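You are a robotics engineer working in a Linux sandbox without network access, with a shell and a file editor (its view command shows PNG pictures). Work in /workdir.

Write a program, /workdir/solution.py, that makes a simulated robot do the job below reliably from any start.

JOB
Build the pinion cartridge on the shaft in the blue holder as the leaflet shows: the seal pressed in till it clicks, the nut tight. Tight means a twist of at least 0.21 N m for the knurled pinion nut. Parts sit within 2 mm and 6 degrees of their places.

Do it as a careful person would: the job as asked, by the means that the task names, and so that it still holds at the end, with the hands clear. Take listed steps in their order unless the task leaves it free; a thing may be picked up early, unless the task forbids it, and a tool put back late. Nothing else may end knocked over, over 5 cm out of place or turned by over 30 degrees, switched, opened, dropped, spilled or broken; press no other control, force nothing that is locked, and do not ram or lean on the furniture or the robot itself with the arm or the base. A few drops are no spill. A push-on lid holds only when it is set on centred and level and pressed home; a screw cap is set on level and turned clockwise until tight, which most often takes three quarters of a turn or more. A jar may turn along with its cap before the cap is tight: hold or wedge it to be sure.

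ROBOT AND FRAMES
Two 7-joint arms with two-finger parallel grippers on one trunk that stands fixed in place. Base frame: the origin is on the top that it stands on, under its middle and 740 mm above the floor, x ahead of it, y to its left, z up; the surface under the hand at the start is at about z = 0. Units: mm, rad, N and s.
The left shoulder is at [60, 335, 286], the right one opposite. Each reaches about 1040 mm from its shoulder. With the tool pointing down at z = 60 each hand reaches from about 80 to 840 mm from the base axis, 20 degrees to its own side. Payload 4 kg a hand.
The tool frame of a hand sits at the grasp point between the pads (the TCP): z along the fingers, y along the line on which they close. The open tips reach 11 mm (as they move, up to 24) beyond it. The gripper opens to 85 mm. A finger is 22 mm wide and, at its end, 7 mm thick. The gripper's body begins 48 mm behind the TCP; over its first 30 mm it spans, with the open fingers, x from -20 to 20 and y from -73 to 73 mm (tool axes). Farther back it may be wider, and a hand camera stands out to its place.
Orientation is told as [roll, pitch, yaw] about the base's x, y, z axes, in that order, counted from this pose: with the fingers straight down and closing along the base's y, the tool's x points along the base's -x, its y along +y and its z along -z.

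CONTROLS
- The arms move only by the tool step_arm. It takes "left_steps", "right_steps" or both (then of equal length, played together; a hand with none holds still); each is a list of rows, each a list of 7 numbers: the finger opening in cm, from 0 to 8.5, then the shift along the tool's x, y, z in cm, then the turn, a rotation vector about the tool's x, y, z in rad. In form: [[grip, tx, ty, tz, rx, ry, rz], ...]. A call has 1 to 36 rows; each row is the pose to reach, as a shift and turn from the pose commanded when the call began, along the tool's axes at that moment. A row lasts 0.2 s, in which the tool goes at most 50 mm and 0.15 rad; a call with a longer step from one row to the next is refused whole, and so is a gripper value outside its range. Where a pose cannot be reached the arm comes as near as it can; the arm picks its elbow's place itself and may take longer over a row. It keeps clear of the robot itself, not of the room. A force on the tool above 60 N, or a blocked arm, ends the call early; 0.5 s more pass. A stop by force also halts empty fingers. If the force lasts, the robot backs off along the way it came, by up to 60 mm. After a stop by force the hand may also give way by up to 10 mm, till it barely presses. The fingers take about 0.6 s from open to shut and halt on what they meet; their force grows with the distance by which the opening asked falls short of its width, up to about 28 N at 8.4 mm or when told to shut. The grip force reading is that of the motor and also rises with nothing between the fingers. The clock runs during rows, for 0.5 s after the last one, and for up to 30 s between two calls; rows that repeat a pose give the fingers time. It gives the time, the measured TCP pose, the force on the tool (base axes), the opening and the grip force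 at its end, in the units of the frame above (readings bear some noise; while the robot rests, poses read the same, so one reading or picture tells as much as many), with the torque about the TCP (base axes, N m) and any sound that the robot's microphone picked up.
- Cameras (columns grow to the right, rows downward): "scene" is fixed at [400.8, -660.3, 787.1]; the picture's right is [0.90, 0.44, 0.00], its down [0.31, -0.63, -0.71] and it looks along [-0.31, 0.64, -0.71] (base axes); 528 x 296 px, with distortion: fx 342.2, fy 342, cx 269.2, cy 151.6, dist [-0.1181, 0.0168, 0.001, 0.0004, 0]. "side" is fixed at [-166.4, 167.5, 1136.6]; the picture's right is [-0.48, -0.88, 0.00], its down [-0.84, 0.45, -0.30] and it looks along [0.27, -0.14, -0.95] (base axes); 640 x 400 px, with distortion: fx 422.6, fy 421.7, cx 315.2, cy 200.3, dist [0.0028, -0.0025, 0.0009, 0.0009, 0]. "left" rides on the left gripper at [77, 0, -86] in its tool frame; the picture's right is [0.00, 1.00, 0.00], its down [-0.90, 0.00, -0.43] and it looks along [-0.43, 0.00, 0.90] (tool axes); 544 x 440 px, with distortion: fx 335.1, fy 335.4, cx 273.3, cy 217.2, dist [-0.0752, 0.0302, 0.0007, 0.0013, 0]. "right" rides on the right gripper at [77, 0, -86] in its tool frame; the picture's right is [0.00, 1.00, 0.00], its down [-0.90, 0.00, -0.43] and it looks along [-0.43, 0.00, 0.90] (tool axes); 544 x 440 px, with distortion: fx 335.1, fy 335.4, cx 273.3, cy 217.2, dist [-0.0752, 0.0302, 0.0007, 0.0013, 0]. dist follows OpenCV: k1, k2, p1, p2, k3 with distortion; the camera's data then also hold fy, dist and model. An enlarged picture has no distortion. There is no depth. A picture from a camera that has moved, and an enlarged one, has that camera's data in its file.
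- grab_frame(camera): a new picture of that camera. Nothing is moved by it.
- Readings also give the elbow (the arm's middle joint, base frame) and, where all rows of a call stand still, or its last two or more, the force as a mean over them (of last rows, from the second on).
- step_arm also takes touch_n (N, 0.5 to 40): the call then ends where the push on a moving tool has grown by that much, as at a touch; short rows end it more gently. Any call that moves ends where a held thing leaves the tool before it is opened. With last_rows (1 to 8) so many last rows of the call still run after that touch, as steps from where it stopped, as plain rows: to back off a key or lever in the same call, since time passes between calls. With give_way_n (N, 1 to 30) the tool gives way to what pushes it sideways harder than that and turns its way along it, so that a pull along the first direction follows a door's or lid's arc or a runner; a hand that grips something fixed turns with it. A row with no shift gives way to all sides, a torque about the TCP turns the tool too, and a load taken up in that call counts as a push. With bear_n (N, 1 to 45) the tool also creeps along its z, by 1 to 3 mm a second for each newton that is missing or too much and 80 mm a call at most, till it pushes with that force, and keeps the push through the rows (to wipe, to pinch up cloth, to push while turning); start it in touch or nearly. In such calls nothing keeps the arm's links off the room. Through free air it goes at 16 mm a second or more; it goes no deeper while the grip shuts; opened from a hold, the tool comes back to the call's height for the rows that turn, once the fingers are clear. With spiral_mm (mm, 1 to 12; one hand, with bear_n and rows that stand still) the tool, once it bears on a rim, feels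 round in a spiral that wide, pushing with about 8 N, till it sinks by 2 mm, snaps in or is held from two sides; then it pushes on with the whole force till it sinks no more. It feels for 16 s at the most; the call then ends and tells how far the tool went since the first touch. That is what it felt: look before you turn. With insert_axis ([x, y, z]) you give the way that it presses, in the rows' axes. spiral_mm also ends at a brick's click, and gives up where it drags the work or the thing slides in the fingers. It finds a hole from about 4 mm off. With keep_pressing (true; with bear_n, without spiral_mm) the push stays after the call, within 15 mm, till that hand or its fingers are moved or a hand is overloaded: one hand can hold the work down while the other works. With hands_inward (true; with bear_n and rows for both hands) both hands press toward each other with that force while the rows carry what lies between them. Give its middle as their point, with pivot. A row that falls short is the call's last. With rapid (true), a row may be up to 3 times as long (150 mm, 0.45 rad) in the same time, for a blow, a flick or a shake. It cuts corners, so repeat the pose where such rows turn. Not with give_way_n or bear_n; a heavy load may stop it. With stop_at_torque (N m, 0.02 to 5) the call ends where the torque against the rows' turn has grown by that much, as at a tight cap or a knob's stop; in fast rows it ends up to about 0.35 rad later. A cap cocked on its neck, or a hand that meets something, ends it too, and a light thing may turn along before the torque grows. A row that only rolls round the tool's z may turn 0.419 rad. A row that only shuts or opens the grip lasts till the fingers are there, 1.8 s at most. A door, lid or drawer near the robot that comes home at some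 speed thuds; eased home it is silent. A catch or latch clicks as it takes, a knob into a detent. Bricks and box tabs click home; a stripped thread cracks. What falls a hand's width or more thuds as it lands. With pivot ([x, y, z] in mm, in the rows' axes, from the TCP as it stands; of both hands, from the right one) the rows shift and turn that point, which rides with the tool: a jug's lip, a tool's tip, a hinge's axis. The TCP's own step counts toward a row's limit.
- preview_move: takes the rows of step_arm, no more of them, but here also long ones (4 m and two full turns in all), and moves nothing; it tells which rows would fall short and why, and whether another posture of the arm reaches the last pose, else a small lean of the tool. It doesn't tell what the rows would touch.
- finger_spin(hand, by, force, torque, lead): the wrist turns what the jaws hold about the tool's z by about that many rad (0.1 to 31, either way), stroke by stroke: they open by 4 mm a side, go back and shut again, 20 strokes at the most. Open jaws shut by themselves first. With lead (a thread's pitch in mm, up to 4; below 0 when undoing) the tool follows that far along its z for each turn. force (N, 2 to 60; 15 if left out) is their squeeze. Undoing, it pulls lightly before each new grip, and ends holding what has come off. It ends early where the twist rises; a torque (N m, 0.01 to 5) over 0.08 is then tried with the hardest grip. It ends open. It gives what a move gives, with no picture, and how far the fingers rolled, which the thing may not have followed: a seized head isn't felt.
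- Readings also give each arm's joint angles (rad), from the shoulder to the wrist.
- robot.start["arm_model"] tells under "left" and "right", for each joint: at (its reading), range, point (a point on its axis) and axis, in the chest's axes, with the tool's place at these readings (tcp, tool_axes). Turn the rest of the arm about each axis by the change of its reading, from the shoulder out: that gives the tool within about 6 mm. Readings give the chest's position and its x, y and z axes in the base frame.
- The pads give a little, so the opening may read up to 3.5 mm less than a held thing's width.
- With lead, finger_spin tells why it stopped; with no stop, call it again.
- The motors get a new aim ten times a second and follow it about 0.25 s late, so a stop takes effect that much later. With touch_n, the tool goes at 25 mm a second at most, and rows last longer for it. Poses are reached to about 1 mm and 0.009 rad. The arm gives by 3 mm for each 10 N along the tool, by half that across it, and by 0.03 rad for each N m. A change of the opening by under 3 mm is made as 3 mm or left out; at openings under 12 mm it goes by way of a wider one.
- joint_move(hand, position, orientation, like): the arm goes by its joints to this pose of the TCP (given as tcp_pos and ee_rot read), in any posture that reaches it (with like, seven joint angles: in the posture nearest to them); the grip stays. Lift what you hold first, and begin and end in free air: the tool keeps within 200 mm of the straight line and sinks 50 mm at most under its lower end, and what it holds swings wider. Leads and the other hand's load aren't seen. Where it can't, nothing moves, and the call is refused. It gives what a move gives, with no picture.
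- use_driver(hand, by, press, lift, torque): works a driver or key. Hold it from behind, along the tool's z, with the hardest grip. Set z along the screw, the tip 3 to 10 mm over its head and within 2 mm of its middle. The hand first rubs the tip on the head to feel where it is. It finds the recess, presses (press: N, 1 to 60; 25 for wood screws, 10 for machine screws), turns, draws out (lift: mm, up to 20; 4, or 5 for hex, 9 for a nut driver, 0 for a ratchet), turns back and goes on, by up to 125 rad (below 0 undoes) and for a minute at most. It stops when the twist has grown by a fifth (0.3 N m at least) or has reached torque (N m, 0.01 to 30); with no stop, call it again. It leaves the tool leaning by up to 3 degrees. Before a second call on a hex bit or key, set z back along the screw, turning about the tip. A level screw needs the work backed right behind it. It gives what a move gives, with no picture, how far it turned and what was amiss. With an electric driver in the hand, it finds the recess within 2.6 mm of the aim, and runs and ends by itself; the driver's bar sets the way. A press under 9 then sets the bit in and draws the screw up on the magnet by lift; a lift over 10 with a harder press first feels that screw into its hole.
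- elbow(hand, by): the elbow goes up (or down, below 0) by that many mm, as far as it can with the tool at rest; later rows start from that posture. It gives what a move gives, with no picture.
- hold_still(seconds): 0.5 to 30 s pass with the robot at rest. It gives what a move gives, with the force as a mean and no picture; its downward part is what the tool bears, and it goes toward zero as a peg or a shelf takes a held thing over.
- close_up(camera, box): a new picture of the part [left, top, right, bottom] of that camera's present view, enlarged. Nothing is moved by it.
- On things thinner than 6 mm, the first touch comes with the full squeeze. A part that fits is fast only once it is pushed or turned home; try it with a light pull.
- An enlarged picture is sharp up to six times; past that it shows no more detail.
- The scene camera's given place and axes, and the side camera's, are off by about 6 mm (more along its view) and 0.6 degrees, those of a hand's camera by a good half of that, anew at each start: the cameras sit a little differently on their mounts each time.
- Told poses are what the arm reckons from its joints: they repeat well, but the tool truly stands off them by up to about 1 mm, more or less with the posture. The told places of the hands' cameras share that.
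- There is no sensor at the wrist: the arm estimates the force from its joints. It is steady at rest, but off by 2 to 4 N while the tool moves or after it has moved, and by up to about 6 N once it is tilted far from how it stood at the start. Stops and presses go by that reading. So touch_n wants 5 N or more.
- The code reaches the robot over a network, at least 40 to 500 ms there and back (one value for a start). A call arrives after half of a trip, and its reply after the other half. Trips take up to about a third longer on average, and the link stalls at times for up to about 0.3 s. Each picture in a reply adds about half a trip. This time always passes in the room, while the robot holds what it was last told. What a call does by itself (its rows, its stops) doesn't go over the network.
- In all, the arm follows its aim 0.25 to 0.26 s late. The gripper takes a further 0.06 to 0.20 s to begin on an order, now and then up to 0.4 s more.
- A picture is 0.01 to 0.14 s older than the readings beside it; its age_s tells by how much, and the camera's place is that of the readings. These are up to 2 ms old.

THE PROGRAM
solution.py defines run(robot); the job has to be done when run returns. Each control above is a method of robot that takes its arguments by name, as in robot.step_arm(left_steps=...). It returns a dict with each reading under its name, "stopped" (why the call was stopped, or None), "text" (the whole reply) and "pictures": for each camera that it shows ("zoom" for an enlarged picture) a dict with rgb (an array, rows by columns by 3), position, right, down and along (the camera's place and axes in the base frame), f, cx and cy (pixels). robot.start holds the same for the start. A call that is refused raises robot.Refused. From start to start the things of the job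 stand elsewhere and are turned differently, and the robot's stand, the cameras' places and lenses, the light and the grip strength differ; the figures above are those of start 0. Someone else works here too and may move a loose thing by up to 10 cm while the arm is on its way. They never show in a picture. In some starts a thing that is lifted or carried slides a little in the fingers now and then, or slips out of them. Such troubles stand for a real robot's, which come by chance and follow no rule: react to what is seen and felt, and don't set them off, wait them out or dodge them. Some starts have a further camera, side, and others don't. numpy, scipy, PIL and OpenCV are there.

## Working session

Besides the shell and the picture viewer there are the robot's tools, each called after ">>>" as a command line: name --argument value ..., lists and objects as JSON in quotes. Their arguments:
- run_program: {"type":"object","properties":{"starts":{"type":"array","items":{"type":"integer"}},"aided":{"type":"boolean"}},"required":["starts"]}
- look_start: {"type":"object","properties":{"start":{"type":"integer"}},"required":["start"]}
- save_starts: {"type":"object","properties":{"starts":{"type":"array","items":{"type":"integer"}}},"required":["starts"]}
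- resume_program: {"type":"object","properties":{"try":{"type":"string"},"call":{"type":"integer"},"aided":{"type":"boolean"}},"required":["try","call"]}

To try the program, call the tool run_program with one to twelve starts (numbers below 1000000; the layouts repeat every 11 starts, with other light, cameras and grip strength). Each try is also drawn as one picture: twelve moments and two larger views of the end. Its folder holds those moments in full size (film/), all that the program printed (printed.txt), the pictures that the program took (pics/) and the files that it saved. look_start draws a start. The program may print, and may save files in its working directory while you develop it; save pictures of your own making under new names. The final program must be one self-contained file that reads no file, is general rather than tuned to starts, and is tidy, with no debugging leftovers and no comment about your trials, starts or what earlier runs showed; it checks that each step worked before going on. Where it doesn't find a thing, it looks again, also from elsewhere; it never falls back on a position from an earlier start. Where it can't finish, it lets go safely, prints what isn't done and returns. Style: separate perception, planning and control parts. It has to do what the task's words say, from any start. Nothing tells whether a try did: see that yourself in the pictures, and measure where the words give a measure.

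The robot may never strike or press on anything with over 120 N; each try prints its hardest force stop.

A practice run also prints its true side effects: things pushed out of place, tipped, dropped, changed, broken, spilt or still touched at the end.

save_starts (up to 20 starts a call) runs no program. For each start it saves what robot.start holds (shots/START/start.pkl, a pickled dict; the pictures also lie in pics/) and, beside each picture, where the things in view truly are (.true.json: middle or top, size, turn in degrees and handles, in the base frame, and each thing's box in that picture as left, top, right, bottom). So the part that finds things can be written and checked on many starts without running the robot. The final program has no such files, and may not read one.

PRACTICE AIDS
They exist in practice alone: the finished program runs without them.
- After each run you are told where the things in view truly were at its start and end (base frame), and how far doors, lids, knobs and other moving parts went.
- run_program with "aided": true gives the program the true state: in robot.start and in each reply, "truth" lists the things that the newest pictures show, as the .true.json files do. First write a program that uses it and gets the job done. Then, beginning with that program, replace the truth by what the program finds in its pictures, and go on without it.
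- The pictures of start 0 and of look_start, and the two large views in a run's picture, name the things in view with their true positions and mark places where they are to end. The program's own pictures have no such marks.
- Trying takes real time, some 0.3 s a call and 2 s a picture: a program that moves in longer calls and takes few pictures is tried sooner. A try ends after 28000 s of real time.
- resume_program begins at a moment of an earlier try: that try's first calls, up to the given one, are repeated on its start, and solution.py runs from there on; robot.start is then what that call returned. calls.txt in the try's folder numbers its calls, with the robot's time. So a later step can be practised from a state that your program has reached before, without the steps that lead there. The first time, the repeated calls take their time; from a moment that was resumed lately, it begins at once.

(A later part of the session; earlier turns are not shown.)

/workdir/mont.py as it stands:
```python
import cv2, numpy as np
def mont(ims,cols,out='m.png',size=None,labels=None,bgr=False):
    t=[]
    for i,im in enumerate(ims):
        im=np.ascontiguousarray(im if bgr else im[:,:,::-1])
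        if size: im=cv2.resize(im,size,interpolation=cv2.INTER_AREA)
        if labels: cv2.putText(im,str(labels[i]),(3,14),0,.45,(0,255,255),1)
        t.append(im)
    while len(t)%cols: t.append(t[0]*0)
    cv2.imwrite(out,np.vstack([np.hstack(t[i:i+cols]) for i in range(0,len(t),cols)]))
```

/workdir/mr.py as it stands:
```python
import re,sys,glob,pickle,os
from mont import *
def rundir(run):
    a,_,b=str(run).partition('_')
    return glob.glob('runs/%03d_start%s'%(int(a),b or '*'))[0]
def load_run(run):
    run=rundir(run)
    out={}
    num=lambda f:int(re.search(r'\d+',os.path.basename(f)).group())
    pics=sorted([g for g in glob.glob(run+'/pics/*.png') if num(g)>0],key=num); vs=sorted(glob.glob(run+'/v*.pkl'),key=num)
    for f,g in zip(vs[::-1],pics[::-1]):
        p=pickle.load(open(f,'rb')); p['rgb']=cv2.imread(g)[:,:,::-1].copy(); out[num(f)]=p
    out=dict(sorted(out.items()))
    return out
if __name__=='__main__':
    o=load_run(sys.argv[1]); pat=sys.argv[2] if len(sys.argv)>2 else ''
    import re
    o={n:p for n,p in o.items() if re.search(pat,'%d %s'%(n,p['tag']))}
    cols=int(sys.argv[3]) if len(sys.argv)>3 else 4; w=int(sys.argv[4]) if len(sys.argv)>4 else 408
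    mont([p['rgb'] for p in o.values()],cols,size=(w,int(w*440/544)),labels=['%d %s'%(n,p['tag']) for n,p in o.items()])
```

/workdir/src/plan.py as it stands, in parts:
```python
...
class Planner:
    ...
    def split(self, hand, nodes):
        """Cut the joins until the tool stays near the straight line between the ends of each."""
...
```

>>> run_program --starts '[2001,2002,2003,2004,2005,2006,2007,2008,2009,2010,2011,2012]'

```text
start 2001: the program ran to its end; ended at 824 s after 415 calls; force stops 0; side effects: none; picture: runs/059_start2001/film.png
truly, at the start (base frame, mm): brass depth shim middle [319.0, -270.0, 16.0], turned 73.0 degrees; large bearing cone middle [190.0, -173.0, 8.0], turned 84.0 degrees; large bearing cup middle [225.0, -259.0, 7.0], turned 89.0 degrees; black spacer sleeve middle [316.0, -349.0, 11.0], turned 84.0 degrees; red bearing cage middle [43.0, -132.0, 30.0], turned 74.0 degrees; small bearing cup middle [171.0, 142.0, 6.0], turned 92.0 degrees; small bearing cone middle [85.0, 226.0, 8.0], turned 60.0 degrees; black oil slinger middle [336.0, -211.0, 16.0], turned 73.0 degrees; splined drive flange middle [21.0, 126.0, 13.0], turned 103.0 degrees; pinion washer middle [353.0, -155.0, 17.0], turned 73.0 degrees; green oil seal middle [341.0, 76.0, 6.0], turned 108.0 degrees; knurled pinion nut middle [271.0, 236.0, 8.0], turned 65.0 degrees; shim board middle [336.0, -211.0, 8.0], turned 73.0 degrees; pinion shaft middle [170.0, -20.0, 70.0], turned 90.0 degrees
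truly, at the end (base frame, mm): brass depth shim middle [170.0, -20.0, 39.0], turned 116.0 degrees; large bearing cone middle [170.0, -20.0, 47.0], turned 94.0 degrees; large bearing cup middle [170.0, -20.0, 49.0], turned 124.0 degrees; black spacer sleeve middle [170.0, -20.0, 66.0], turned 129.0 degrees; red bearing cage middle [170.0, -20.0, 74.0], turned 79.0 degrees; small bearing cup middle [170.0, -20.0, 83.0], turned 34.0 degrees; small bearing cone middle [170.0, -20.0, 85.0], turned 51.0 degrees; black oil slinger middle [170.0, -20.0, 93.0], turned 88.0 degrees; splined drive flange middle [170.0, -20.0, 106.0], turned 78.0 degrees; pinion washer middle [170.0, -20.0, 120.0], turned 77.0 degrees; green oil seal middle [170.0, -20.0, 101.0], turned 100.0 degrees; knurled pinion nut middle [170.0, -20.0, 129.0], turned -93.0 degrees; pinion shaft middle [170.0, -20.0, 70.0], turned 82.0 degrees; shim board middle [336.0, -211.0, 8.0], turned 73.0 degrees; pinion leaflet middle [-170.0, -41.0, 133.0], turned 86.0 degrees; bolt bin middle [500.0, 705.0, 420.0], turned 0.0 degrees
Trying to fit the oil seal: the oil seal slipped out of the fingers.
The cartridge is built.

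start 2002: the program ran to its end; ended at 903 s after 425 calls; force stops 0; side effects: none; picture: runs/059_start2002/film.png
truly, at the start (base frame, mm): brass depth shim middle [57.0, 237.0, 16.0], turned -101.0 degrees; large bearing cone middle [201.0, 56.0, 8.0], turned -56.0 degrees; large bearing cup middle [142.0, 145.0, 7.0], turned -68.0 degrees; black spacer sleeve middle [163.0, 240.0, 11.0], turned -126.0 degrees; red bearing cage middle [319.0, 92.0, 30.0], turned -87.0 degrees; small bearing cup middle [164.0, -121.0, 6.0], turned -93.0 degrees; small bearing cone middle [151.0, -262.0, 8.0], turned -102.0 degrees; black oil slinger middle [45.0, 176.0, 16.0], turned -101.0 degrees; splined drive flange middle [255.0, -227.0, 13.0], turned -62.0 degrees; pinion washer middle [33.0, 119.0, 17.0], turned -101.0 degrees; green oil seal middle [90.0, -81.0, 6.0], turned -75.0 degrees; knurled pinion nut middle [158.0, -329.0, 8.0], turned -62.0 degrees; pinion leaflet middle [514.0, -67.0, 133.0], turned -84.0 degrees; pinion shaft middle [180.0, -30.0, 70.0], turned -90.0 degrees; white tray middle [305.0, 585.0, 13.0], turned -90.0 degrees
truly, at the end (base frame, mm): brass depth shim middle [180.0, -30.0, 39.0], turned -108.0 degrees; large bearing cone middle [180.0, -30.0, 47.0], turned -34.0 degrees; large bearing cup middle [180.0, -31.0, 49.0], turned -86.0 degrees; black spacer sleeve middle [180.0, -30.0, 66.0], turned 166.0 degrees; red bearing cage middle [180.0, -31.0, 73.0], turned -98.0 degrees; small bearing cup middle [180.0, -31.0, 83.0], turned -87.0 degrees; small bearing cone middle [180.0, -30.0, 85.0], turned -132.0 degrees; black oil slinger middle [180.0, -30.0, 93.0], turned -110.0 degrees; splined drive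 flange middle [180.0, -30.0, 106.0], turned -40.0 degrees; pinion washer middle [180.0, -31.0, 120.0], turned -104.0 degrees; green oil seal middle [180.0, -31.0, 101.0], turned -77.0 degrees; knurled pinion nut middle [180.0, -30.0, 129.0], turned 79.0 degrees; pinion shaft middle [180.0, -30.0, 70.0], turned -96.0 degrees; shim board middle [45.0, 176.0, 8.0], turned -101.0 degrees; pinion leaflet middle [514.0, -67.0, 133.0], turned -84.0 degrees; white tray middle [305.0, 585.0, 13.0], turned -90.0 degrees
The cartridge is built.

start 2003: the program ran to its end; ended at 1144 s after 590 calls; force stops 0; side effects: none; picture: runs/059_start2003/film.png
truly, at the start (base frame, mm): brass depth shim middle [33.0, -110.0, 16.0], turned -75.0 degrees; large bearing cone middle [146.0, -348.0, 8.0], turned -88.0 degrees; large bearing cup middle [232.0, -185.0, 7.0], turned -84.0 degrees; black spacer sleeve middle [232.0, -91.0, 11.0], turned -122.0 degrees; red bearing cage middle [251.0, -283.0, 30.0], turned -67.0 degrees; small bearing cup middle [211.0, -522.0, 6.0], turned -83.0 degrees; small bearing cone middle [124.0, -670.0, 8.0], turned -90.0 degrees; black oil slinger middle [49.0, -170.0, 16.0], turned -75.0 degrees; splined drive flange middle [265.0, -608.0, 13.0], turned -117.0 degrees; pinion washer middle [64.0, -226.0, 17.0], turned -75.0 degrees; green oil seal middle [57.0, -519.0, 6.0], turned -118.0 degrees; knurled pinion nut middle [4.0, -652.0, 8.0], turned -91.0 degrees; pinion leaflet middle [506.0, -463.0, 133.0], turned -83.0 degrees; pinion shaft middle [180.0, -430.0, 70.0], turned -90.0 degrees; white tray middle [305.0, 185.0, 13.0], turned -90.0 degrees
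truly, at the end (base frame, mm): brass depth shim middle [180.0, -430.0, 39.0], turned -16.0 degrees; large bearing cone middle [180.0, -430.0, 47.0], turned -140.0 degrees; large bearing cup middle [180.0, -430.0, 49.0], turned -81.0 degrees; black spacer sleeve middle [180.0, -430.0, 66.0], turned -88.0 degrees; red bearing cage middle [180.0, -430.0, 74.0], turned -37.0 degrees; small bearing cup middle [180.0, -430.0, 83.0], turned -60.0 degrees; small bearing cone middle [180.0, -430.0, 85.0], turned -128.0 degrees; black oil slinger middle [180.0, -430.0, 93.0], turned -19.0 degrees; splined drive flange middle [180.0, -430.0, 106.0], turned 142.0 degrees; pinion washer middle [179.0, -430.0, 120.0], turned -59.0 degrees; green oil seal middle [180.0, -430.0, 101.0], turned -94.0 degrees; knurled pinion nut middle [180.0, -430.0, 129.0], turned 126.0 degrees; pinion shaft middle [180.0, -430.0, 70.0], turned -94.0 degrees; pinion leaflet middle [506.0, -463.0, 133.0], turned -83.0 degrees; shim board middle [49.0, -170.0, 8.0], turned -75.0 degrees
Trying to fit the large bearing cone: no arm can get there.
Trying to fit the nut: it could not be centred on the shaft.
The cartridge is built.

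start 2004: the program ran to its end; ended at 870 s after 441 calls; force stops 0; side effects: none; picture: runs/059_start2004/film.png
truly, at the start (base frame, mm): brass depth shim middle [223.0, -292.0, 16.0], turned 81.0 degrees; large bearing cone middle [250.0, -22.0, 8.0], turned 69.0 degrees; large bearing cup middle [138.0, -144.0, 7.0], turned 74.0 degrees; black spacer sleeve middle [52.0, -219.0, 11.0], turned 116.0 degrees; red bearing cage middle [-5.0, -131.0, 30.0], turned 99.0 degrees; small bearing cup middle [113.0, 74.0, 6.0], turned 93.0 degrees; small bearing cone middle [163.0, 234.0, 8.0], turned 112.0 degrees; black oil slinger middle [233.0, -230.0, 16.0], turned 81.0 degrees; splined drive flange middle [-16.0, 129.0, 13.0], turned 100.0 degrees; pinion washer middle [241.0, -173.0, 17.0], turned 81.0 degrees; green oil seal middle [222.0, 143.0, 6.0], turned 98.0 degrees; knurled pinion nut middle [315.0, 121.0, 8.0], turned 66.0 degrees
truly, at the end (base frame, mm): brass depth shim middle [120.0, -20.0, 39.0], turned 34.0 degrees; large bearing cone middle [120.0, -20.0, 47.0], turned 42.0 degrees; large bearing cup middle [120.0, -20.0, 49.0], turned 66.0 degrees; black spacer sleeve middle [120.0, -20.0, 66.0], turned 98.0 degrees; red bearing cage middle [120.0, -20.0, 74.0], turned 83.0 degrees; small bearing cup middle [120.0, -19.0, 83.0], turned 81.0 degrees; small bearing cone middle [120.0, -20.0, 85.0], turned 146.0 degrees; black oil slinger middle [120.0, -20.0, 93.0], turned 51.0 degrees; splined drive flange middle [120.0, -20.0, 106.0], turned 80.0 degrees; pinion washer middle [120.0, -20.0, 120.0], turned 50.0 degrees; green oil seal middle [120.0, -20.0, 101.0], turned 99.0 degrees; knurled pinion nut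 middle [120.0, -20.0, 129.0], turned -140.0 degrees; pinion shaft middle [120.0, -20.0, 70.0], turned 84.0 degrees; shim board middle [233.0, -230.0, 8.0], turned 81.0 degrees; pinion leaflet middle [-196.0, 39.0, 133.0], turned 83.0 degrees; bolt bin middle [450.0, 705.0, 420.0], turned 0.0 degrees
Trying to fit the bearing cage: the bearing cage slipped out of the fingers.
The cartridge is built.

start 2005: the program ran to its end; ended at 871 s after 464 calls; force stops 0; side effects: none; picture: runs/059_start2005/film.png
truly, at the start (base frame, mm): brass depth shim middle [315.0, -193.0, 16.0], turned 83.0 degrees; large bearing cone middle [323.0, 5.0, 8.0], turned 78.0 degrees; large bearing cup middle [90.0, -76.0, 7.0], turned 118.0 degrees; black spacer sleeve middle [147.0, -293.0, 11.0], turned 117.0 degrees; red bearing cage middle [101.0, -188.0, 30.0], turned 96.0 degrees; small bearing cup middle [202.0, 110.0, 6.0], turned 106.0 degrees; small bearing cone middle [124.0, 195.0, 8.0], turned 96.0 degrees; black oil slinger middle [323.0, -131.0, 16.0], turned 83.0 degrees; splined drive flange middle [9.0, 193.0, 13.0], turned 113.0 degrees; pinion washer middle [330.0, -74.0, 17.0], turned 83.0 degrees; green oil seal middle [285.0, 208.0, 6.0], turned 95.0 degrees; knurled pinion nut middle [283.0, 274.0, 8.0], turned 104.0 degrees; shim board middle [323.0, -131.0, 8.0], turned 83.0 degrees; pinion shaft middle [170.0, 30.0, 70.0], turned 90.0 degrees
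truly, at the end (base frame, mm): brass depth shim middle [170.0, 30.0, 39.0], turned 53.0 degrees; large bearing cone middle [170.0, 30.0, 47.0], turned 39.0 degrees; large bearing cup middle [170.0, 30.0, 49.0], turned 147.0 degrees; black spacer sleeve middle [171.0, 30.0, 66.0], turned 87.0 degrees; red bearing cage middle [170.0, 30.0, 74.0], turned 81.0 degrees; small bearing cup middle [170.0, 30.0, 83.0], turned 124.0 degrees; small bearing cone middle [170.0, 30.0, 85.0], turned 79.0 degrees; black oil slinger middle [170.0, 30.0, 93.0], turned 51.0 degrees; splined drive flange middle [170.0, 30.0, 106.0], turned 81.0 degrees; pinion washer middle [170.0, 30.0, 120.0], turned 112.0 degrees; green oil seal middle [170.0, 30.0, 101.0], turned 88.0 degrees; knurled pinion nut middle [170.0, 30.0, 129.0], turned -136.0 degrees; pinion shaft middle [170.0, 30.0, 70.0], turned 84.0 degrees; shim board middle [323.0, -131.0, 8.0], turned 83.0 degrees; pinion leaflet middle [-159.0, -25.0, 133.0], turned 89.0 degrees
Trying to fit the large bearing cup: it is no longer where it was.
The cartridge is built.

start 2006: the program ran to its end; ended at 955 s after 528 calls; force stops 0; side effects: none; picture: runs/059_start2006/film.png
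truly, at the start (base frame, mm): brass depth shim middle [57.0, -105.0, 16.0], turned -88.0 degrees; large bearing cone middle [140.0, -233.0, 8.0], turned -102.0 degrees; large bearing cup middle [246.0, -100.0, 7.0], turned -108.0 degrees; black spacer sleeve middle [271.0, 12.0, 11.0], turned -52.0 degrees; red bearing cage middle [242.0, -213.0, 30.0], turned -89.0 degrees; small bearing cup middle [246.0, -426.0, 6.0], turned -59.0 degrees; small bearing cone middle [140.0, -547.0, 8.0], turned -82.0 degrees; black oil slinger middle [59.0, -167.0, 16.0], turned -88.0 degrees; splined drive flange middle [228.0, -523.0, 13.0], turned -82.0 degrees; pinion washer middle [61.0, -225.0, 17.0], turned -88.0 degrees; green oil seal middle [62.0, -436.0, 6.0], turned -59.0 degrees; knurled pinion nut middle [11.0, -598.0, 8.0], turned -126.0 degrees; pinion leaflet middle [458.0, -408.0, 133.0], turned -77.0 degrees; pinion shaft middle [180.0, -330.0, 70.0], turned -90.0 degrees
truly, at the end (base frame, mm): brass depth shim middle [180.0, -330.0, 39.0], turned -68.0 degrees; large bearing cone middle [180.0, -330.0, 47.0], turned 173.0 degrees; large bearing cup middle [180.0, -330.0, 49.0], turned -109.0 degrees; black spacer sleeve middle [180.0, -330.0, 66.0], turned -83.0 degrees; red bearing cage middle [180.0, -330.0, 74.0], turned -118.0 degrees; small bearing cup middle [180.0, -330.0, 83.0], turned -103.0 degrees; small bearing cone middle [180.0, -330.0, 85.0], turned -113.0 degrees; black oil slinger middle [180.0, -330.0, 93.0], turned -66.0 degrees; splined drive flange middle [180.0, -330.0, 106.0], turned -162.0 degrees; pinion washer middle [180.0, -330.0, 120.0], turned -75.0 degrees; green oil seal middle [180.0, -330.0, 101.0], turned 9.0 degrees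; knurled pinion nut middle [180.0, -330.0, 129.0], turned 87.0 degrees; pinion shaft middle [180.0, -330.0, 70.0], turned -98.0 degrees; shim board middle [59.0, -167.0, 8.0], turned -88.0 degrees; pinion leaflet middle [458.0, -408.0, 133.0], turned -77.0 degrees
Trying to fit the bearing cage: the bearing cage slipped out of the fingers.
Trying to fit the bearing cage: the bearing cage slipped out of the fingers.
The cartridge is built.

start 2007: the program ran to its end; ended at 937 s after 464 calls; force stops 0; side effects: none; picture: runs/059_start2007/film.png
truly, at the start (base frame, mm): brass depth shim middle [246.0, -166.0, 16.0], turned 101.0 degrees; large bearing cone middle [261.0, 38.0, 8.0], turned 51.0 degrees; large bearing cup middle [21.0, -220.0, 7.0], turned 99.0 degrees; black spacer sleeve middle [185.0, -234.0, 11.0], turned 84.0 degrees; red bearing cage middle [-6.0, -107.0, 30.0], turned 86.0 degrees; small bearing cup middle [164.0, 153.0, 6.0], turned 103.0 degrees; small bearing cone middle [170.0, 279.0, 8.0], turned 115.0 degrees; black oil slinger middle [234.0, -106.0, 16.0], turned 101.0 degrees; splined drive flange middle [47.0, 208.0, 13.0], turned 121.0 degrees; pinion washer middle [224.0, -49.0, 17.0], turned 101.0 degrees; green oil seal middle [270.0, 138.0, 6.0], turned 110.0 degrees; knurled pinion nut middle [263.0, 318.0, 8.0], turned 83.0 degrees; pinion shaft middle [120.0, 30.0, 70.0], turned 90.0 degrees; shim board middle [234.0, -106.0, 8.0], turned 101.0 degrees
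truly, at the end (base frame, mm): brass depth shim middle [120.0, 31.0, 39.0], turned 62.0 degrees; large bearing cone middle [120.0, 30.0, 47.0], turned 11.0 degrees; large bearing cup middle [120.0, 30.0, 49.0], turned 68.0 degrees; black spacer sleeve middle [120.0, 30.0, 66.0], turned 53.0 degrees; red bearing cage middle [120.0, 30.0, 74.0], turned 139.0 degrees; small bearing cup middle [120.0, 30.0, 83.0], turned 125.0 degrees; small bearing cone middle [120.0, 30.0, 85.0], turned 156.0 degrees; black oil slinger middle [120.0, 30.0, 93.0], turned 79.0 degrees; splined drive flange middle [120.0, 30.0, 106.0], turned -162.0 degrees; pinion washer middle [120.0, 30.0, 120.0], turned 76.0 degrees; green oil seal middle [120.0, 30.0, 101.0], turned 83.0 degrees; knurled pinion nut middle [120.0, 30.0, 129.0], turned -107.0 degrees; pinion shaft middle [120.0, 30.0, 70.0], turned 82.0 degrees; shim board middle [234.0, -106.0, 8.0], turned 101.0 degrees; pinion leaflet middle [-216.0, -23.0, 133.0], turned 92.0 degrees
Trying to fit the nut: no arm can get there.
The cartridge is built.

start 2008: the program ran to its end; ended at 956 s after 447 calls; force stops 0; side effects: none; picture: runs/059_start2008/film.png
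truly, at the start (base frame, mm): brass depth shim middle [274.0, -258.0, 16.0], turned 82.0 degrees; large bearing cone middle [175.0, -83.0, 8.0], turned 83.0 degrees; large bearing cup middle [193.0, -181.0, 7.0], turned 99.0 degrees; black spacer sleeve middle [12.0, -257.0, 11.0], turned 80.0 degrees; red bearing cage middle [58.0, -151.0, 30.0], turned 73.0 degrees; small bearing cup middle [236.0, 33.0, 6.0], turned 104.0 degrees; small bearing cone middle [165.0, 270.0, 8.0], turned 104.0 degrees; black oil slinger middle [283.0, -196.0, 16.0], turned 82.0 degrees; splined drive flange middle [75.0, 185.0, 13.0], turned 90.0 degrees; pinion washer middle [291.0, -139.0, 17.0], turned 82.0 degrees; green oil seal middle [188.0, 194.0, 6.0], turned 86.0 degrees; knurled pinion nut middle [152.0, 333.0, 8.0], turned 86.0 degrees
truly, at the end (base frame, mm): brass depth shim middle [120.0, 30.0, 39.0], turned 48.0 degrees; large bearing cone middle [120.0, 30.0, 47.0], turned 74.0 degrees; large bearing cup middle [120.0, 29.0, 49.0], turned 70.0 degrees; black spacer sleeve middle [120.0, 30.0, 66.0], turned 18.0 degrees; red bearing cage middle [120.0, 29.0, 74.0], turned 82.0 degrees; small bearing cup middle [120.0, 29.0, 83.0], turned 77.0 degrees; small bearing cone middle [120.0, 30.0, 85.0], turned 137.0 degrees; black oil slinger middle [120.0, 30.0, 93.0], turned 37.0 degrees; splined drive flange middle [120.0, 30.0, 106.0], turned 139.0 degrees; pinion washer middle [120.0, 30.0, 120.0], turned 105.0 degrees; green oil seal middle [120.0, 29.0, 101.0], turned 150.0 degrees; knurled pinion nut middle [120.0, 30.0, 129.0], turned -61.0 degrees; pinion shaft middle [120.0, 30.0, 70.0], turned 83.0 degrees; pinion leaflet middle [-209.0, -33.0, 133.0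], turned 96.0 degrees; shim board middle [283.0, -196.0, 8.0], turned 82.0 degrees
Trying to fit the oil seal: the oil seal slipped out of the fingers.
The cartridge is built.

start 2009: the program ran to its end; ended at 900 s after 425 calls; force stops 0; side effects: none; picture: runs/059_start2009/film.png
truly, at the start (base frame, mm): brass depth shim middle [341.0, -322.0, 16.0], turned 87.0 degrees; large bearing cone middle [269.0, -73.0, 8.0], turned 72.0 degrees; large bearing cup middle [169.0, -187.0, 7.0], turned 71.0 degrees; black spacer sleeve middle [198.0, -349.0, 11.0], turned 126.0 degrees; red bearing cage middle [56.0, -189.0, 30.0], turned 70.0 degrees; small bearing cup middle [154.0, 67.0, 6.0], turned 63.0 degrees; small bearing cone middle [75.0, 228.0, 8.0], turned 95.0 degrees; black oil slinger middle [345.0, -260.0, 16.0], turned 87.0 degrees; splined drive flange middle [40.0, 129.0, 13.0], turned 77.0 degrees; pinion washer middle [349.0, -202.0, 17.0], turned 87.0 degrees; green oil seal middle [273.0, 104.0, 6.0], turned 109.0 degrees; knurled pinion nut middle [198.0, 291.0, 8.0], turned 92.0 degrees; shim board middle [345.0, -260.0, 8.0], turned 87.0 degrees; pinion shaft middle [170.0, -20.0, 70.0], turned 90.0 degrees
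truly, at the end (base frame, mm): brass depth shim middle [170.0, -20.0, 39.0], turned 115.0 degrees; large bearing cone middle [170.0, -20.0, 47.0], turned 59.0 degrees; large bearing cup middle [169.0, -20.0, 49.0], turned 66.0 degrees; black spacer sleeve middle [169.0, -20.0, 66.0], turned 96.0 degrees; red bearing cage middle [170.0, -20.0, 74.0], turned 80.0 degrees; small bearing cup middle [170.0, -20.0, 83.0], turned 82.0 degrees; small bearing cone middle [170.0, -20.0, 85.0], turned -14.0 degrees; black oil slinger middle [170.0, -20.0, 93.0], turned 114.0 degrees; splined drive flange middle [170.0, -20.0, 106.0], turned 79.0 degrees; pinion washer middle [169.0, -19.0, 120.0], turned 88.0 degrees; green oil seal middle [170.0, -20.0, 101.0], turned 79.0 degrees; knurled pinion nut middle [170.0, -20.0, 129.0], turned -155.0 degrees; pinion shaft middle [170.0, -20.0, 70.0], turned 83.0 degrees; pinion leaflet middle [-174.0, -31.0, 133.0], turned 92.0 degrees; shim board middle [345.0, -260.0, 8.0], turned 87.0 degrees; bolt bin middle [500.0, 705.0, 420.0], turned 0.0 degrees
The cartridge is built.

start 2010: the program ran to its end; ended at 1035 s after 445 calls; force stops 0; side effects: none; picture: runs/059_start2010/film.png
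truly, at the start (base frame, mm): brass depth shim middle [294.0, -203.0, 16.0], turned 86.0 degrees; large bearing cone middle [284.0, 15.0, 8.0], turned 93.0 degrees; large bearing cup middle [185.0, -135.0, 7.0], turned 78.0 degrees; black spacer sleeve middle [277.0, -264.0, 11.0], turned 100.0 degrees; red bearing cage middle [20.0, -148.0, 30.0], turned 107.0 degrees; small bearing cup middle [113.0, 160.0, 6.0], turned 115.0 degrees; small bearing cone middle [181.0, 285.0, 8.0], turned 121.0 degrees; black oil slinger middle [298.0, -142.0, 16.0], turned 86.0 degrees; splined drive flange middle [14.0, 99.0, 13.0], turned 56.0 degrees; pinion washer middle [302.0, -84.0, 17.0], turned 86.0 degrees; green oil seal middle [231.0, 89.0, 6.0], turned 88.0 degrees; knurled pinion nut middle [315.0, 205.0, 8.0], turned 98.0 degrees; shim board middle [298.0, -142.0, 8.0], turned 86.0 degrees; pinion shaft middle [120.0, 30.0, 70.0], turned 90.0 degrees
truly, at the end (base frame, mm): brass depth shim middle [120.0, 30.0, 39.0], turned 49.0 degrees; large bearing cone middle [120.0, 29.0, 47.0], turned 70.0 degrees; large bearing cup middle [120.0, 30.0, 49.0], turned 50.0 degrees; black spacer sleeve middle [120.0, 30.0, 66.0], turned 48.0 degrees; red bearing cage middle [121.0, 30.0, 74.0], turned 22.0 degrees; small bearing cup middle [121.0, 30.0, 83.0], turned 144.0 degrees; small bearing cone middle [120.0, 30.0, 85.0], turned 139.0 degrees; black oil slinger middle [120.0, 30.0, 93.0], turned 47.0 degrees; splined drive flange middle [120.0, 30.0, 106.0], turned 21.0 degrees; pinion washer middle [120.0, 29.0, 120.0], turned 97.0 degrees; green oil seal middle [121.0, 30.0, 101.0], turned 79.0 degrees; knurled pinion nut middle [120.0, 30.0, 129.0], turned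 -28.0 degrees; pinion shaft middle [120.0, 30.0, 70.0], turned 84.0 degrees; shim board middle [298.0, -142.0, 8.0], turned 86.0 degrees; pinion leaflet middle [-204.0, 22.0, 133.0], turned 94.0 degrees
Trying to fit the bearing cage: it is no longer where it was.
The cartridge is built.

start 2011: the program ran to its end; ended at 799 s after 425 calls; force stops 0; side effects: none; picture: runs/059_start2011/film.png
truly, at the start (base frame, mm): brass depth shim middle [266.0, -231.0, 16.0], turned 76.0 degrees; large bearing cone middle [169.0, -152.0, 8.0], turned 120.0 degrees; large bearing cup middle [31.0, -109.0, 7.0], turned 89.0 degrees; black spacer sleeve middle [170.0, -234.0, 11.0], turned 68.0 degrees; red bearing cage middle [26.0, -227.0, 30.0], turned 92.0 degrees; small bearing cup middle [235.0, 0.0, 6.0], turned 102.0 degrees; small bearing cone middle [55.0, 201.0, 8.0], turned 99.0 degrees; black oil slinger middle [281.0, -171.0, 16.0], turned 76.0 degrees; splined drive flange middle [13.0, 117.0, 13.0], turned 118.0 degrees; pinion washer middle [294.0, -114.0, 17.0], turned 76.0 degrees; green oil seal middle [254.0, 167.0, 6.0], turned 104.0 degrees; knurled pinion nut middle [175.0, 161.0, 8.0], turned 93.0 degrees; shim board middle [281.0, -171.0, 8.0], turned 76.0 degrees
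truly, at the end (base frame, mm): brass depth shim middle [120.0, -20.0, 39.0], turned 32.0 degrees; large bearing cone middle [120.0, -20.0, 47.0], turned 100.0 degrees; large bearing cup middle [119.0, -20.0, 49.0], turned 79.0 degrees; black spacer sleeve middle [120.0, -20.0, 66.0], turned 28.0 degrees; red bearing cage middle [120.0, -20.0, 74.0], turned 20.0 degrees; small bearing cup middle [120.0, -20.0, 83.0], turned 84.0 degrees; small bearing cone middle [120.0, -20.0, 85.0], turned 151.0 degrees; black oil slinger middle [120.0, -20.0, 93.0], turned 30.0 degrees; splined drive flange middle [120.0, -20.0, 106.0], turned 78.0 degrees; pinion washer middle [120.0, -20.0, 120.0], turned 81.0 degrees; green oil seal middle [120.0, -20.0, 101.0], turned 114.0 degrees; knurled pinion nut middle [120.0, -20.0, 129.0], turned -76.0 degrees; pinion shaft middle [120.0, -20.0, 70.0], turned 82.0 degrees; shim board middle [281.0, -171.0, 8.0], turned 76.0 degrees; pinion leaflet middle [-179.0, -46.0, 133.0], turned 89.0 degrees; bolt bin middle [450.0, 705.0, 420.0], turned 0.0 degrees
Trying to fit the nut: the nut slipped out of the fingers.
The cartridge is built.

start 2012: the program ran to its end; ended at 987 s after 444 calls; force stops 0; side effects: none; picture: runs/059_start2012/film.png
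truly, at the start (base frame, mm): brass depth shim middle [319.0, -270.0, 16.0], turned 73.0 degrees; large bearing cone middle [190.0, -173.0, 8.0], turned 84.0 degrees; large bearing cup middle [225.0, -259.0, 7.0], turned 89.0 degrees; black spacer sleeve middle [316.0, -349.0, 11.0], turned 84.0 degrees; red bearing cage middle [43.0, -132.0, 30.0], turned 74.0 degrees; small bearing cup middle [171.0, 142.0, 6.0], turned 92.0 degrees; small bearing cone middle [85.0, 226.0, 8.0], turned 60.0 degrees; black oil slinger middle [336.0, -211.0, 16.0], turned 73.0 degrees; splined drive flange middle [21.0, 126.0, 13.0], turned 103.0 degrees; pinion washer middle [353.0, -155.0, 17.0], turned 73.0 degrees; green oil seal middle [341.0, 76.0, 6.0], turned 108.0 degrees; knurled pinion nut middle [271.0, 236.0, 8.0], turned 65.0 degrees; shim board middle [336.0, -211.0, 8.0], turned 73.0 degrees
truly, at the end (base frame, mm): brass depth shim middle [170.0, -20.0, 39.0], turned 119.0 degrees; large bearing cone middle [170.0, -21.0, 47.0], turned 98.0 degrees; large bearing cup middle [170.0, -20.0, 49.0], turned 117.0 degrees; black spacer sleeve middle [170.0, -21.0, 66.0], turned 132.0 degrees; red bearing cage middle [169.0, -21.0, 74.0], turned 83.0 degrees; small bearing cup middle [169.0, -21.0, 83.0], turned 38.0 degrees; small bearing cone middle [170.0, -21.0, 85.0], turned 54.0 degrees; black oil slinger middle [170.0, -21.0, 93.0], turned 88.0 degrees; splined drive flange middle [170.0, -21.0, 106.0], turned 81.0 degrees; pinion washer middle [169.0, -21.0, 120.0], turned 75.0 degrees; green oil seal middle [169.0, -21.0, 101.0], turned 110.0 degrees; knurled pinion nut middle [170.0, -21.0, 129.0], turned -81.0 degrees; pinion shaft middle [170.0, -21.0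, 70.0], turned 85.0 degrees; shim board middle [336.0, -211.0, 8.0], turned 73.0 degrees; pinion leaflet middle [-170.0, -41.0, 133.0], turned 86.0 degrees; bolt bin middle [500.0, 705.0, 420.0], turned 0.0 degrees
The cartridge is built.
```

View /workdir/runs/059_start2006/film.png

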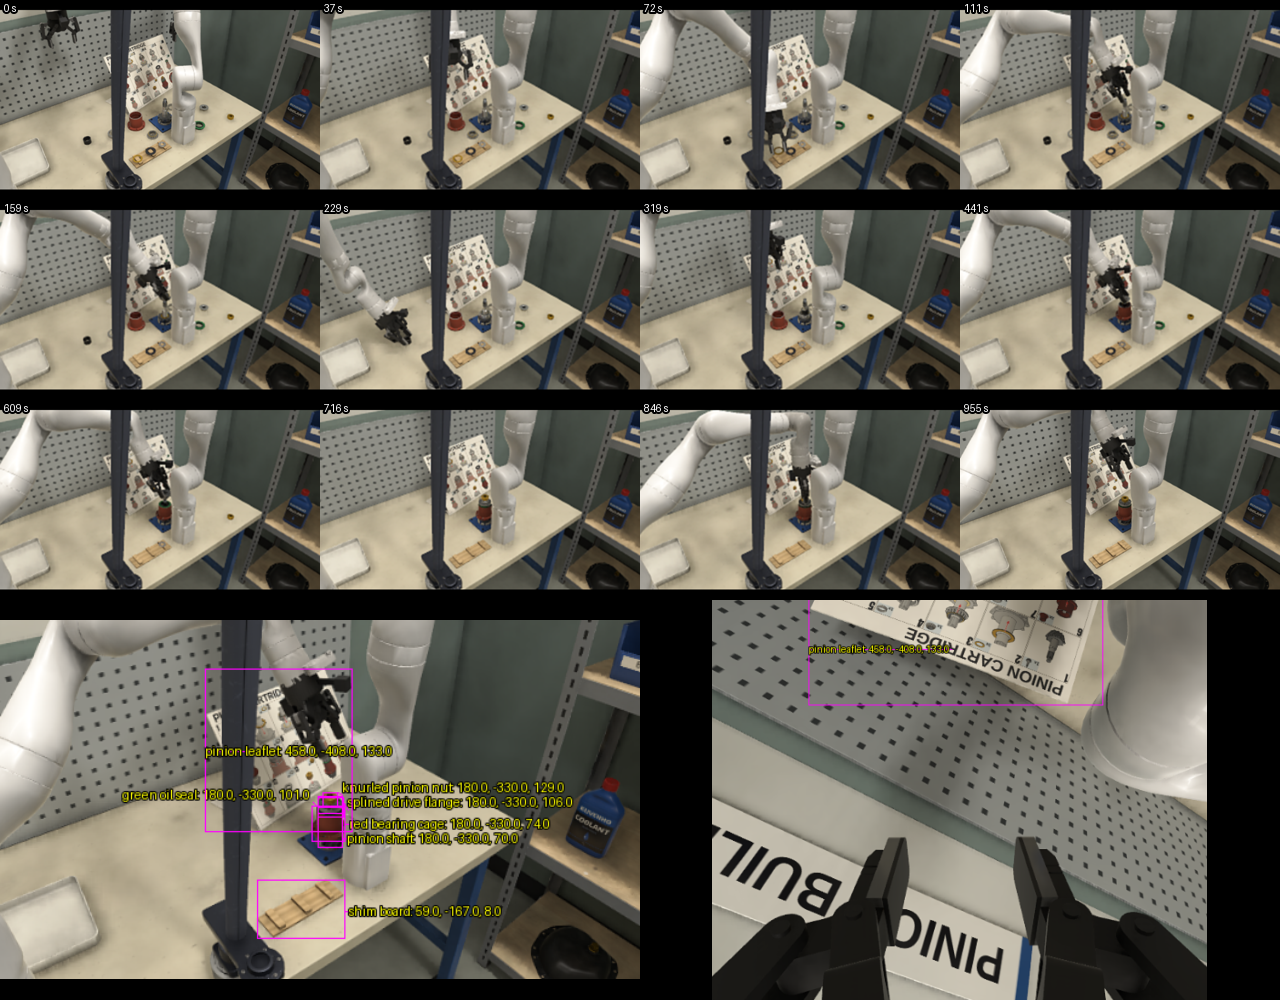

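View /workdir/runs/059_start2003/film.png

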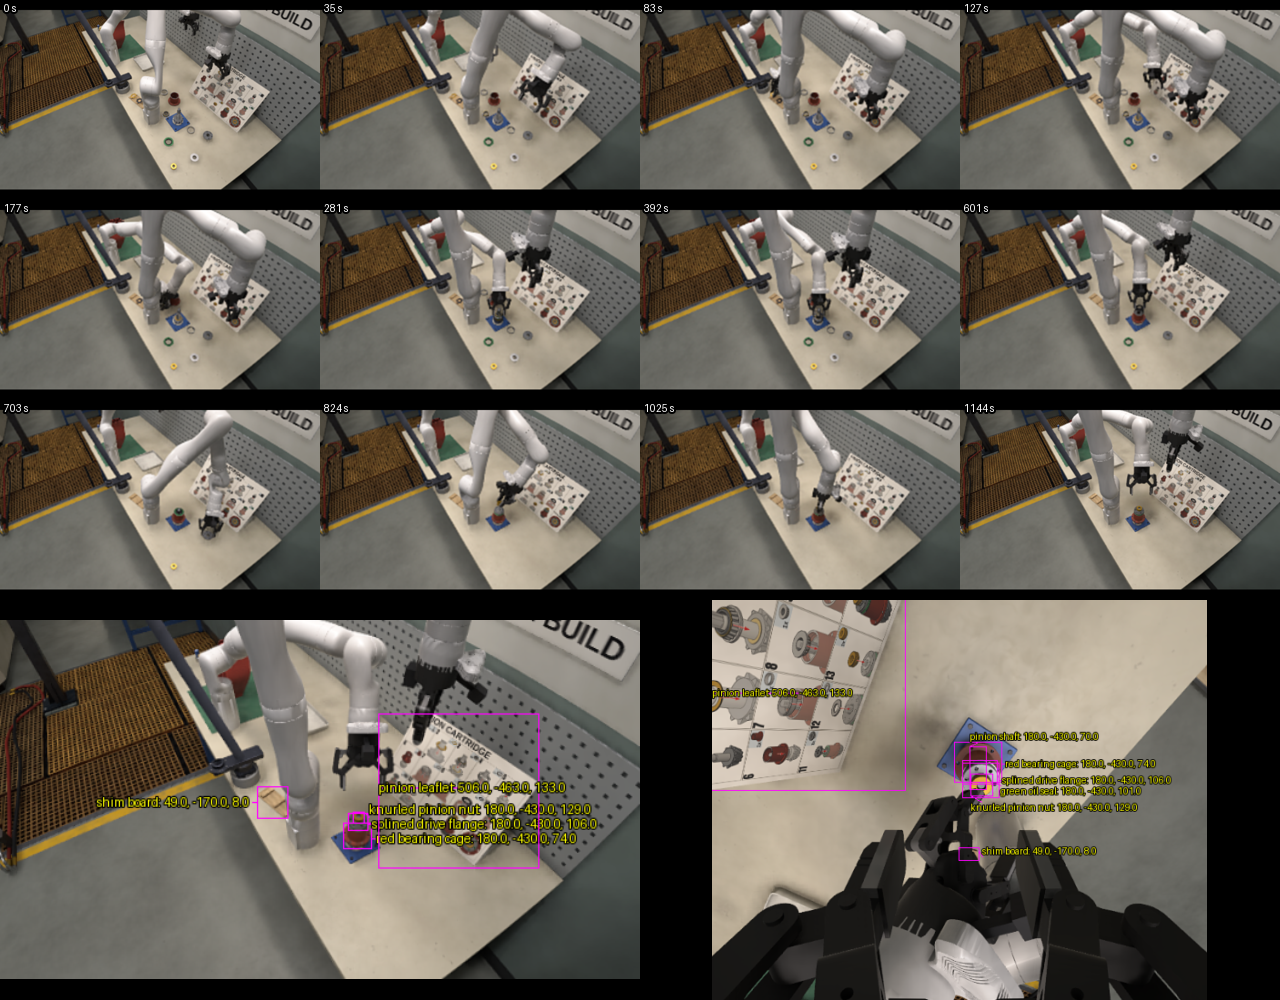

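```bash
cd /workdir && cat mc.py; ls runs/059_start2006 runs/059_start2006/film; ls runs/059_start2006/pics | tail -5; tail -22 runs/059_start2006/calls.txt
```

```text
"""mc.py RUN_START first last cols width: montage of a clean run's pictures"""
import sys,glob,os
from mr import *
d=rundir(sys.argv[1]); a,b=int(sys.argv[2]),int(sys.argv[3]); cols=int(sys.argv[4]); w=int(sys.argv[5])
fs=[f for f in sorted(glob.glob(d+'/pics/*.png')) if a<=int(os.path.basename(f)[:3])<=b]
mont([cv2.imread(f) for f in fs],cols,size=(w,int(w*440/544)),labels=[os.path.basename(f) for f in fs],bgr=True)
runs/059_start2006:
calls.txt
film
film.png
pics
printed.txt
solution.py

runs/059_start2006/film:
00_0s.png
01_37s.png
02_72s.png
03_111s.png
04_159s.png
05_229s.png
06_319s.png
07_441s.png
08_609s.png
09_716s.png
10_846s.png
11_955s.png
525_zoom.png
531_zoom.json
531_zoom.png
582_zoom.json
582_zoom.png
506 850.2 s step_arm
507 858.5 s finger_spin
508 862.5 s step_arm
509 870.8 s finger_spin
510 875.0 s step_arm
511 883.3 s finger_spin
512 887.2 s step_arm
513 895.6 s finger_spin
514 899.5 s step_arm
515 910.2 s finger_spin
516 914.2 s step_arm
517 926.0 s finger_spin
518 926.7 s step_arm
519 938.5 s finger_spin
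520 939.5 s step_arm
521 940.9 s step_arm
522 942.3 s joint_move
523 951.5 s joint_move
524 952.6 s hold_still
525 952.6 s close_up
526 953.4 s step_arm
527 954.8 s step_arm
```

```bash
cd /workdir && cat > t62.py <<'EOF'
import glob,sys,cv2,os
from mr import *
fs=[]
ds=sorted(glob.glob('runs/%s_start*'%sys.argv[1]))
for d in ds:
    fs.append(sorted(glob.glob(d+'/pics/*_zoom.png'))[-1])
mont([cv2.imread(f) for f in fs],4,size=(300,243),labels=[f.split('/')[1]+' '+os.path.basename(f)[:3] for f in fs],bgr=True)
for d in ds:
    t=[l.split() for l in open(d+'/calls.txt')]
    sp=[round(float(b[1])-float(a[1]),1) for a,b in zip(t,t[1:]) if len(b)>3 and b[3]=='finger_spin']
    print(d,len(sp),sp)
EOF
python3 t62.py 059
```

```text
runs/059_start2001 6 [24.6, 43.6, 43.8, 43.6, 41.1, 21.8]
runs/059_start2002 6 [34.8, 33.8, 33.8, 33.9, 40.8, 12.2]
runs/059_start2003 16 [8.5, 8.4, 8.7, 8.4, 8.5, 8.5, 8.5, 8.6, 8.6, 8.5, 8.4, 8.6, 8.2, 8.5, 14.8, 12.5]
runs/059_start2004 6 [34.4, 33.8, 33.8, 33.8, 34.5, 13.1]
runs/059_start2005 6 [34.2, 33.8, 34.1, 34.1, 43.2, 12.4]
runs/059_start2006 17 [8.4, 8.4, 8.4, 8.3, 8.8, 8.3, 8.0, 8.4, 8.4, 8.3, 8.3, 8.3, 8.3, 8.4, 10.7, 11.8, 11.8]
runs/059_start2007 6 [35.1, 33.8, 33.8, 34.0, 32.1, 13.1]
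runs/059_start2008 6 [24.1, 43.3, 43.1, 43.6, 43.7, 21.8]
runs/059_start2009 6 [23.8, 43.1, 42.7, 43.1, 44.0, 22.5]
runs/059_start2010 6 [24.4, 43.4, 43.6, 43.6, 44.4, 22.0]
runs/059_start2011 7 [34.6, 33.6, 33.6, 33.6, 32.3, 13.4, 12.3]
runs/059_start2012 6 [25.1, 43.7, 44.0, 44.0, 42.4, 22.3]
```

View /workdir/m.png

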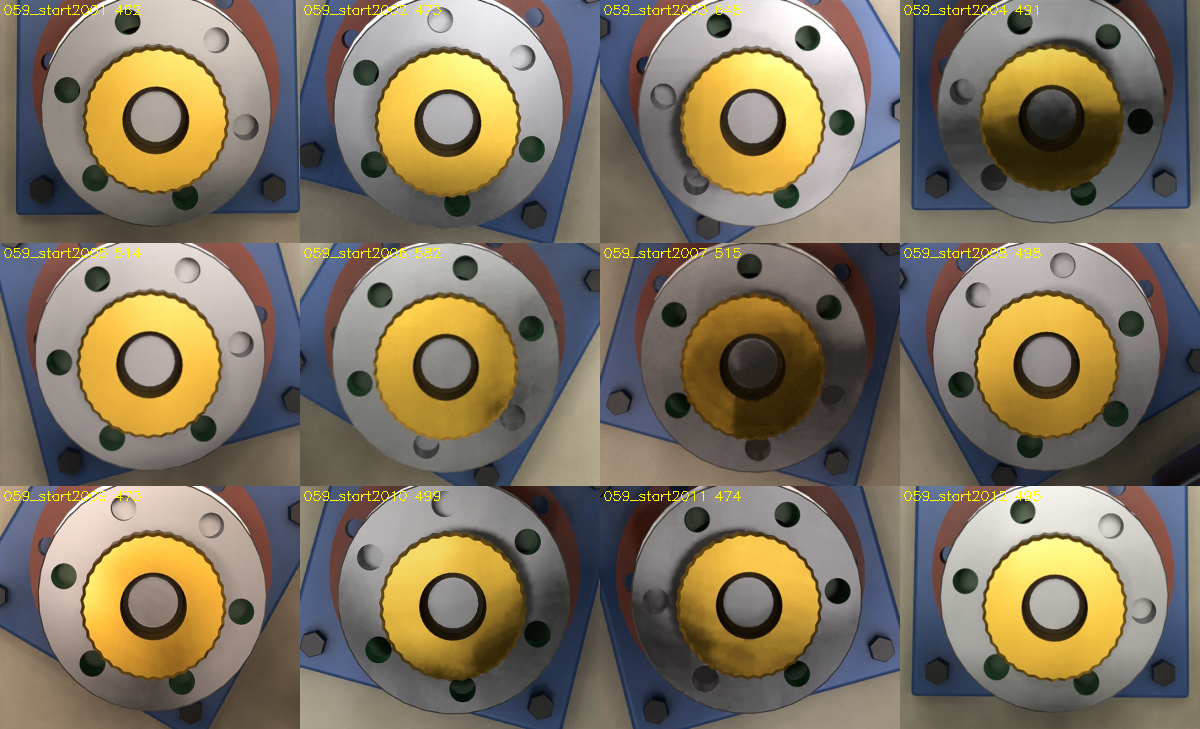

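```bash
cd /workdir && grep -h "finger_spin" runs/057_start16[01]/log.txt | cut -c1-420 | sed 's/\[[^]]*\]//g' | tail -4; awk '$2>740 && $2<930' runs/059_start2003/calls.txt | awk '{printf "%s:%s:%s ", $1,$2,substr($4,1,6)}'; echo; ls runs/059_start2003/pics/*.png | tail -32 | xargs -n1 basename | tr '\n' ' '
```

```text
   426 finger_spin left {'by': 7.0, 'force': 20, 'torque': 0.3, 'lead': 1.5} t 804.2   F  w 47.1 0.0 fingers rolled: 6.999 | strokes: 4
   429 finger_spin left {'by': 7.0, 'force': 20, 'torque': 0.3, 'lead': 1.5} t 851.0   F  w 47.1 0.1 fingers rolled: 4.259 | strokes: 4 | stopped: it turns too hard, or the strokes slip, at about 0.27 N m
   432 finger_spin left {'by': 7.0, 'force': 20, 'torque': 0.3, 'lead': 1.5} t 876.8   F  w 47.1 0.2 fingers rolled: 0.035 | strokes: 2 | stopped: the twist at the wrist rose to the torque asked for
   435 finger_spin left {'by': 7.0, 'force': 20, 'torque': 0.3, 'lead': 1.5} t 903.3   F  w 47.7 0.0 fingers rolled: 0.035 | strokes: 2 | stopped: the twist at the wrist rose to the torque asked for
428:741.5:step_a 429:742.8:step_a 430:743.7:step_a 431:744.9:hold_s 432:745.1:close_ 433:746.4:step_a 434:748.1:step_a 435:750.7:joint_ 436:754.0:joint_ 437:755.1:hold_s 438:755.3:close_ 439:756.6:step_a 440:758.3:step_a 441:759.5:hold_s 442:759.7:close_ 443:761.4:step_a 444:763.5:step_a 445:765.6:step_a 446:769.0:joint_ 447:772.1:joint_ 448:774.0:joint_ 449:776.1:joint_ 450:778.0:step_a 451:779.2:hold_s 452:779.4:close_ 453:781.4:step_a 454:782.6:hold_s 455:782.8:close_ 456:785.1:step_a 457:786.3:hold_s 458:786.5:close_ 459:788.8:step_a 460:790.0:hold_s 461:790.2:close_ 462:792.1:step_a 463:793.6:step_a 464:794.5:step_a 465:795.7:hold_s 466:795.9:close_ 467:797.1:step_a 468:799.0:step_a 469:801.6:joint_ 470:804.3:joint_ 471:807.5:joint_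 472:808.7:hold_s 473:808.9:close_ 474:810.2:step_a 475:811.9:step_a 476:813.1:hold_s 477:813.3:close_ 478:815.0:step_a 479:817.0:step_a 480:819.2:step_a 481:824.4:joint_ 482:826.3:step_a 483:827.5:hold_s 484:827.7:close_ 485:829.8:step_a 486:831.0:hold_s 487:831.1:close_ 488:833.5:step_a 489:834.6:hold_s 490:834.8:close_ 491:837.2:step_a 492:838.4:hold_s 493:838.5:close_ 494:840.9:step_a 495:842.0:hold_s 496:842.2:close_ 497:844.5:step_a 498:845.7:hold_s 499:845.9:close_ 500:848.2:step_a 501:849.4:hold_s 502:849.6:close_ 503:852.0:step_a 504:854.1:step_a 505:859.0:joint_ 506:860.7:step_a 507:863.2:step_a 508:864.5:step_a 509:865.6:step_a 510:867.3:step_a 511:869.4:joint_ 512:870.5:hold_s 513:870.8:close_ 514:872.0:step_a 515:873.7:step_a 516:874.9:hold_s 517:875.2:close_ 518:876.7:step_a 519:878.8:step_a 520:880.9:step_a 521:886.0:joint_ 522:887.9:step_a 523:889.1:hold_s 524:889.3:close_ 525:891.5:step_a 526:892.6:hold_s 527:892.8:close_ 528:895.1:step_a 529:896.3:hold_s 530:896.5:close_ 531:898.8:step_a 532:900.0:hold_s 533:900.2:close_ 534:902.4:step_a 535:905.9:step_a 536:907.2:step_a 537:908.1:step_a 538:909.3:hold_s 539:909.7:close_ 540:910.7:step_a 541:912.0:step_a 542:918.8:joint_ 543:922.7:joint_ 544:924.1:step_a 
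442_zoom.png 459_zoom.png 463_zoom.png 472_zoom.png 475_zoom.png 478_zoom.png 482_zoom.png 490_zoom.png 496_zoom.png 500_zoom.png 510_zoom.png 514_zoom.png 517_zoom.png 520_zoom.png 525_zoom.png 532_zoom.png 536_zoom.png 544_zoom.png 547_zoom.png 550_zoom.png 553_zoom.png 556_zoom.png 559_zoom.png 562_zoom.png 574_zoom.png 578_zoom.png 585_zoom.png 588_zoom.png 591_zoom.png 594_zoom.png 600_zoom.png 648_zoom.png 
```

```bash
cd /workdir && python3 mc.py 59_2003 544 594 5 250
```

```text
(no output)
```

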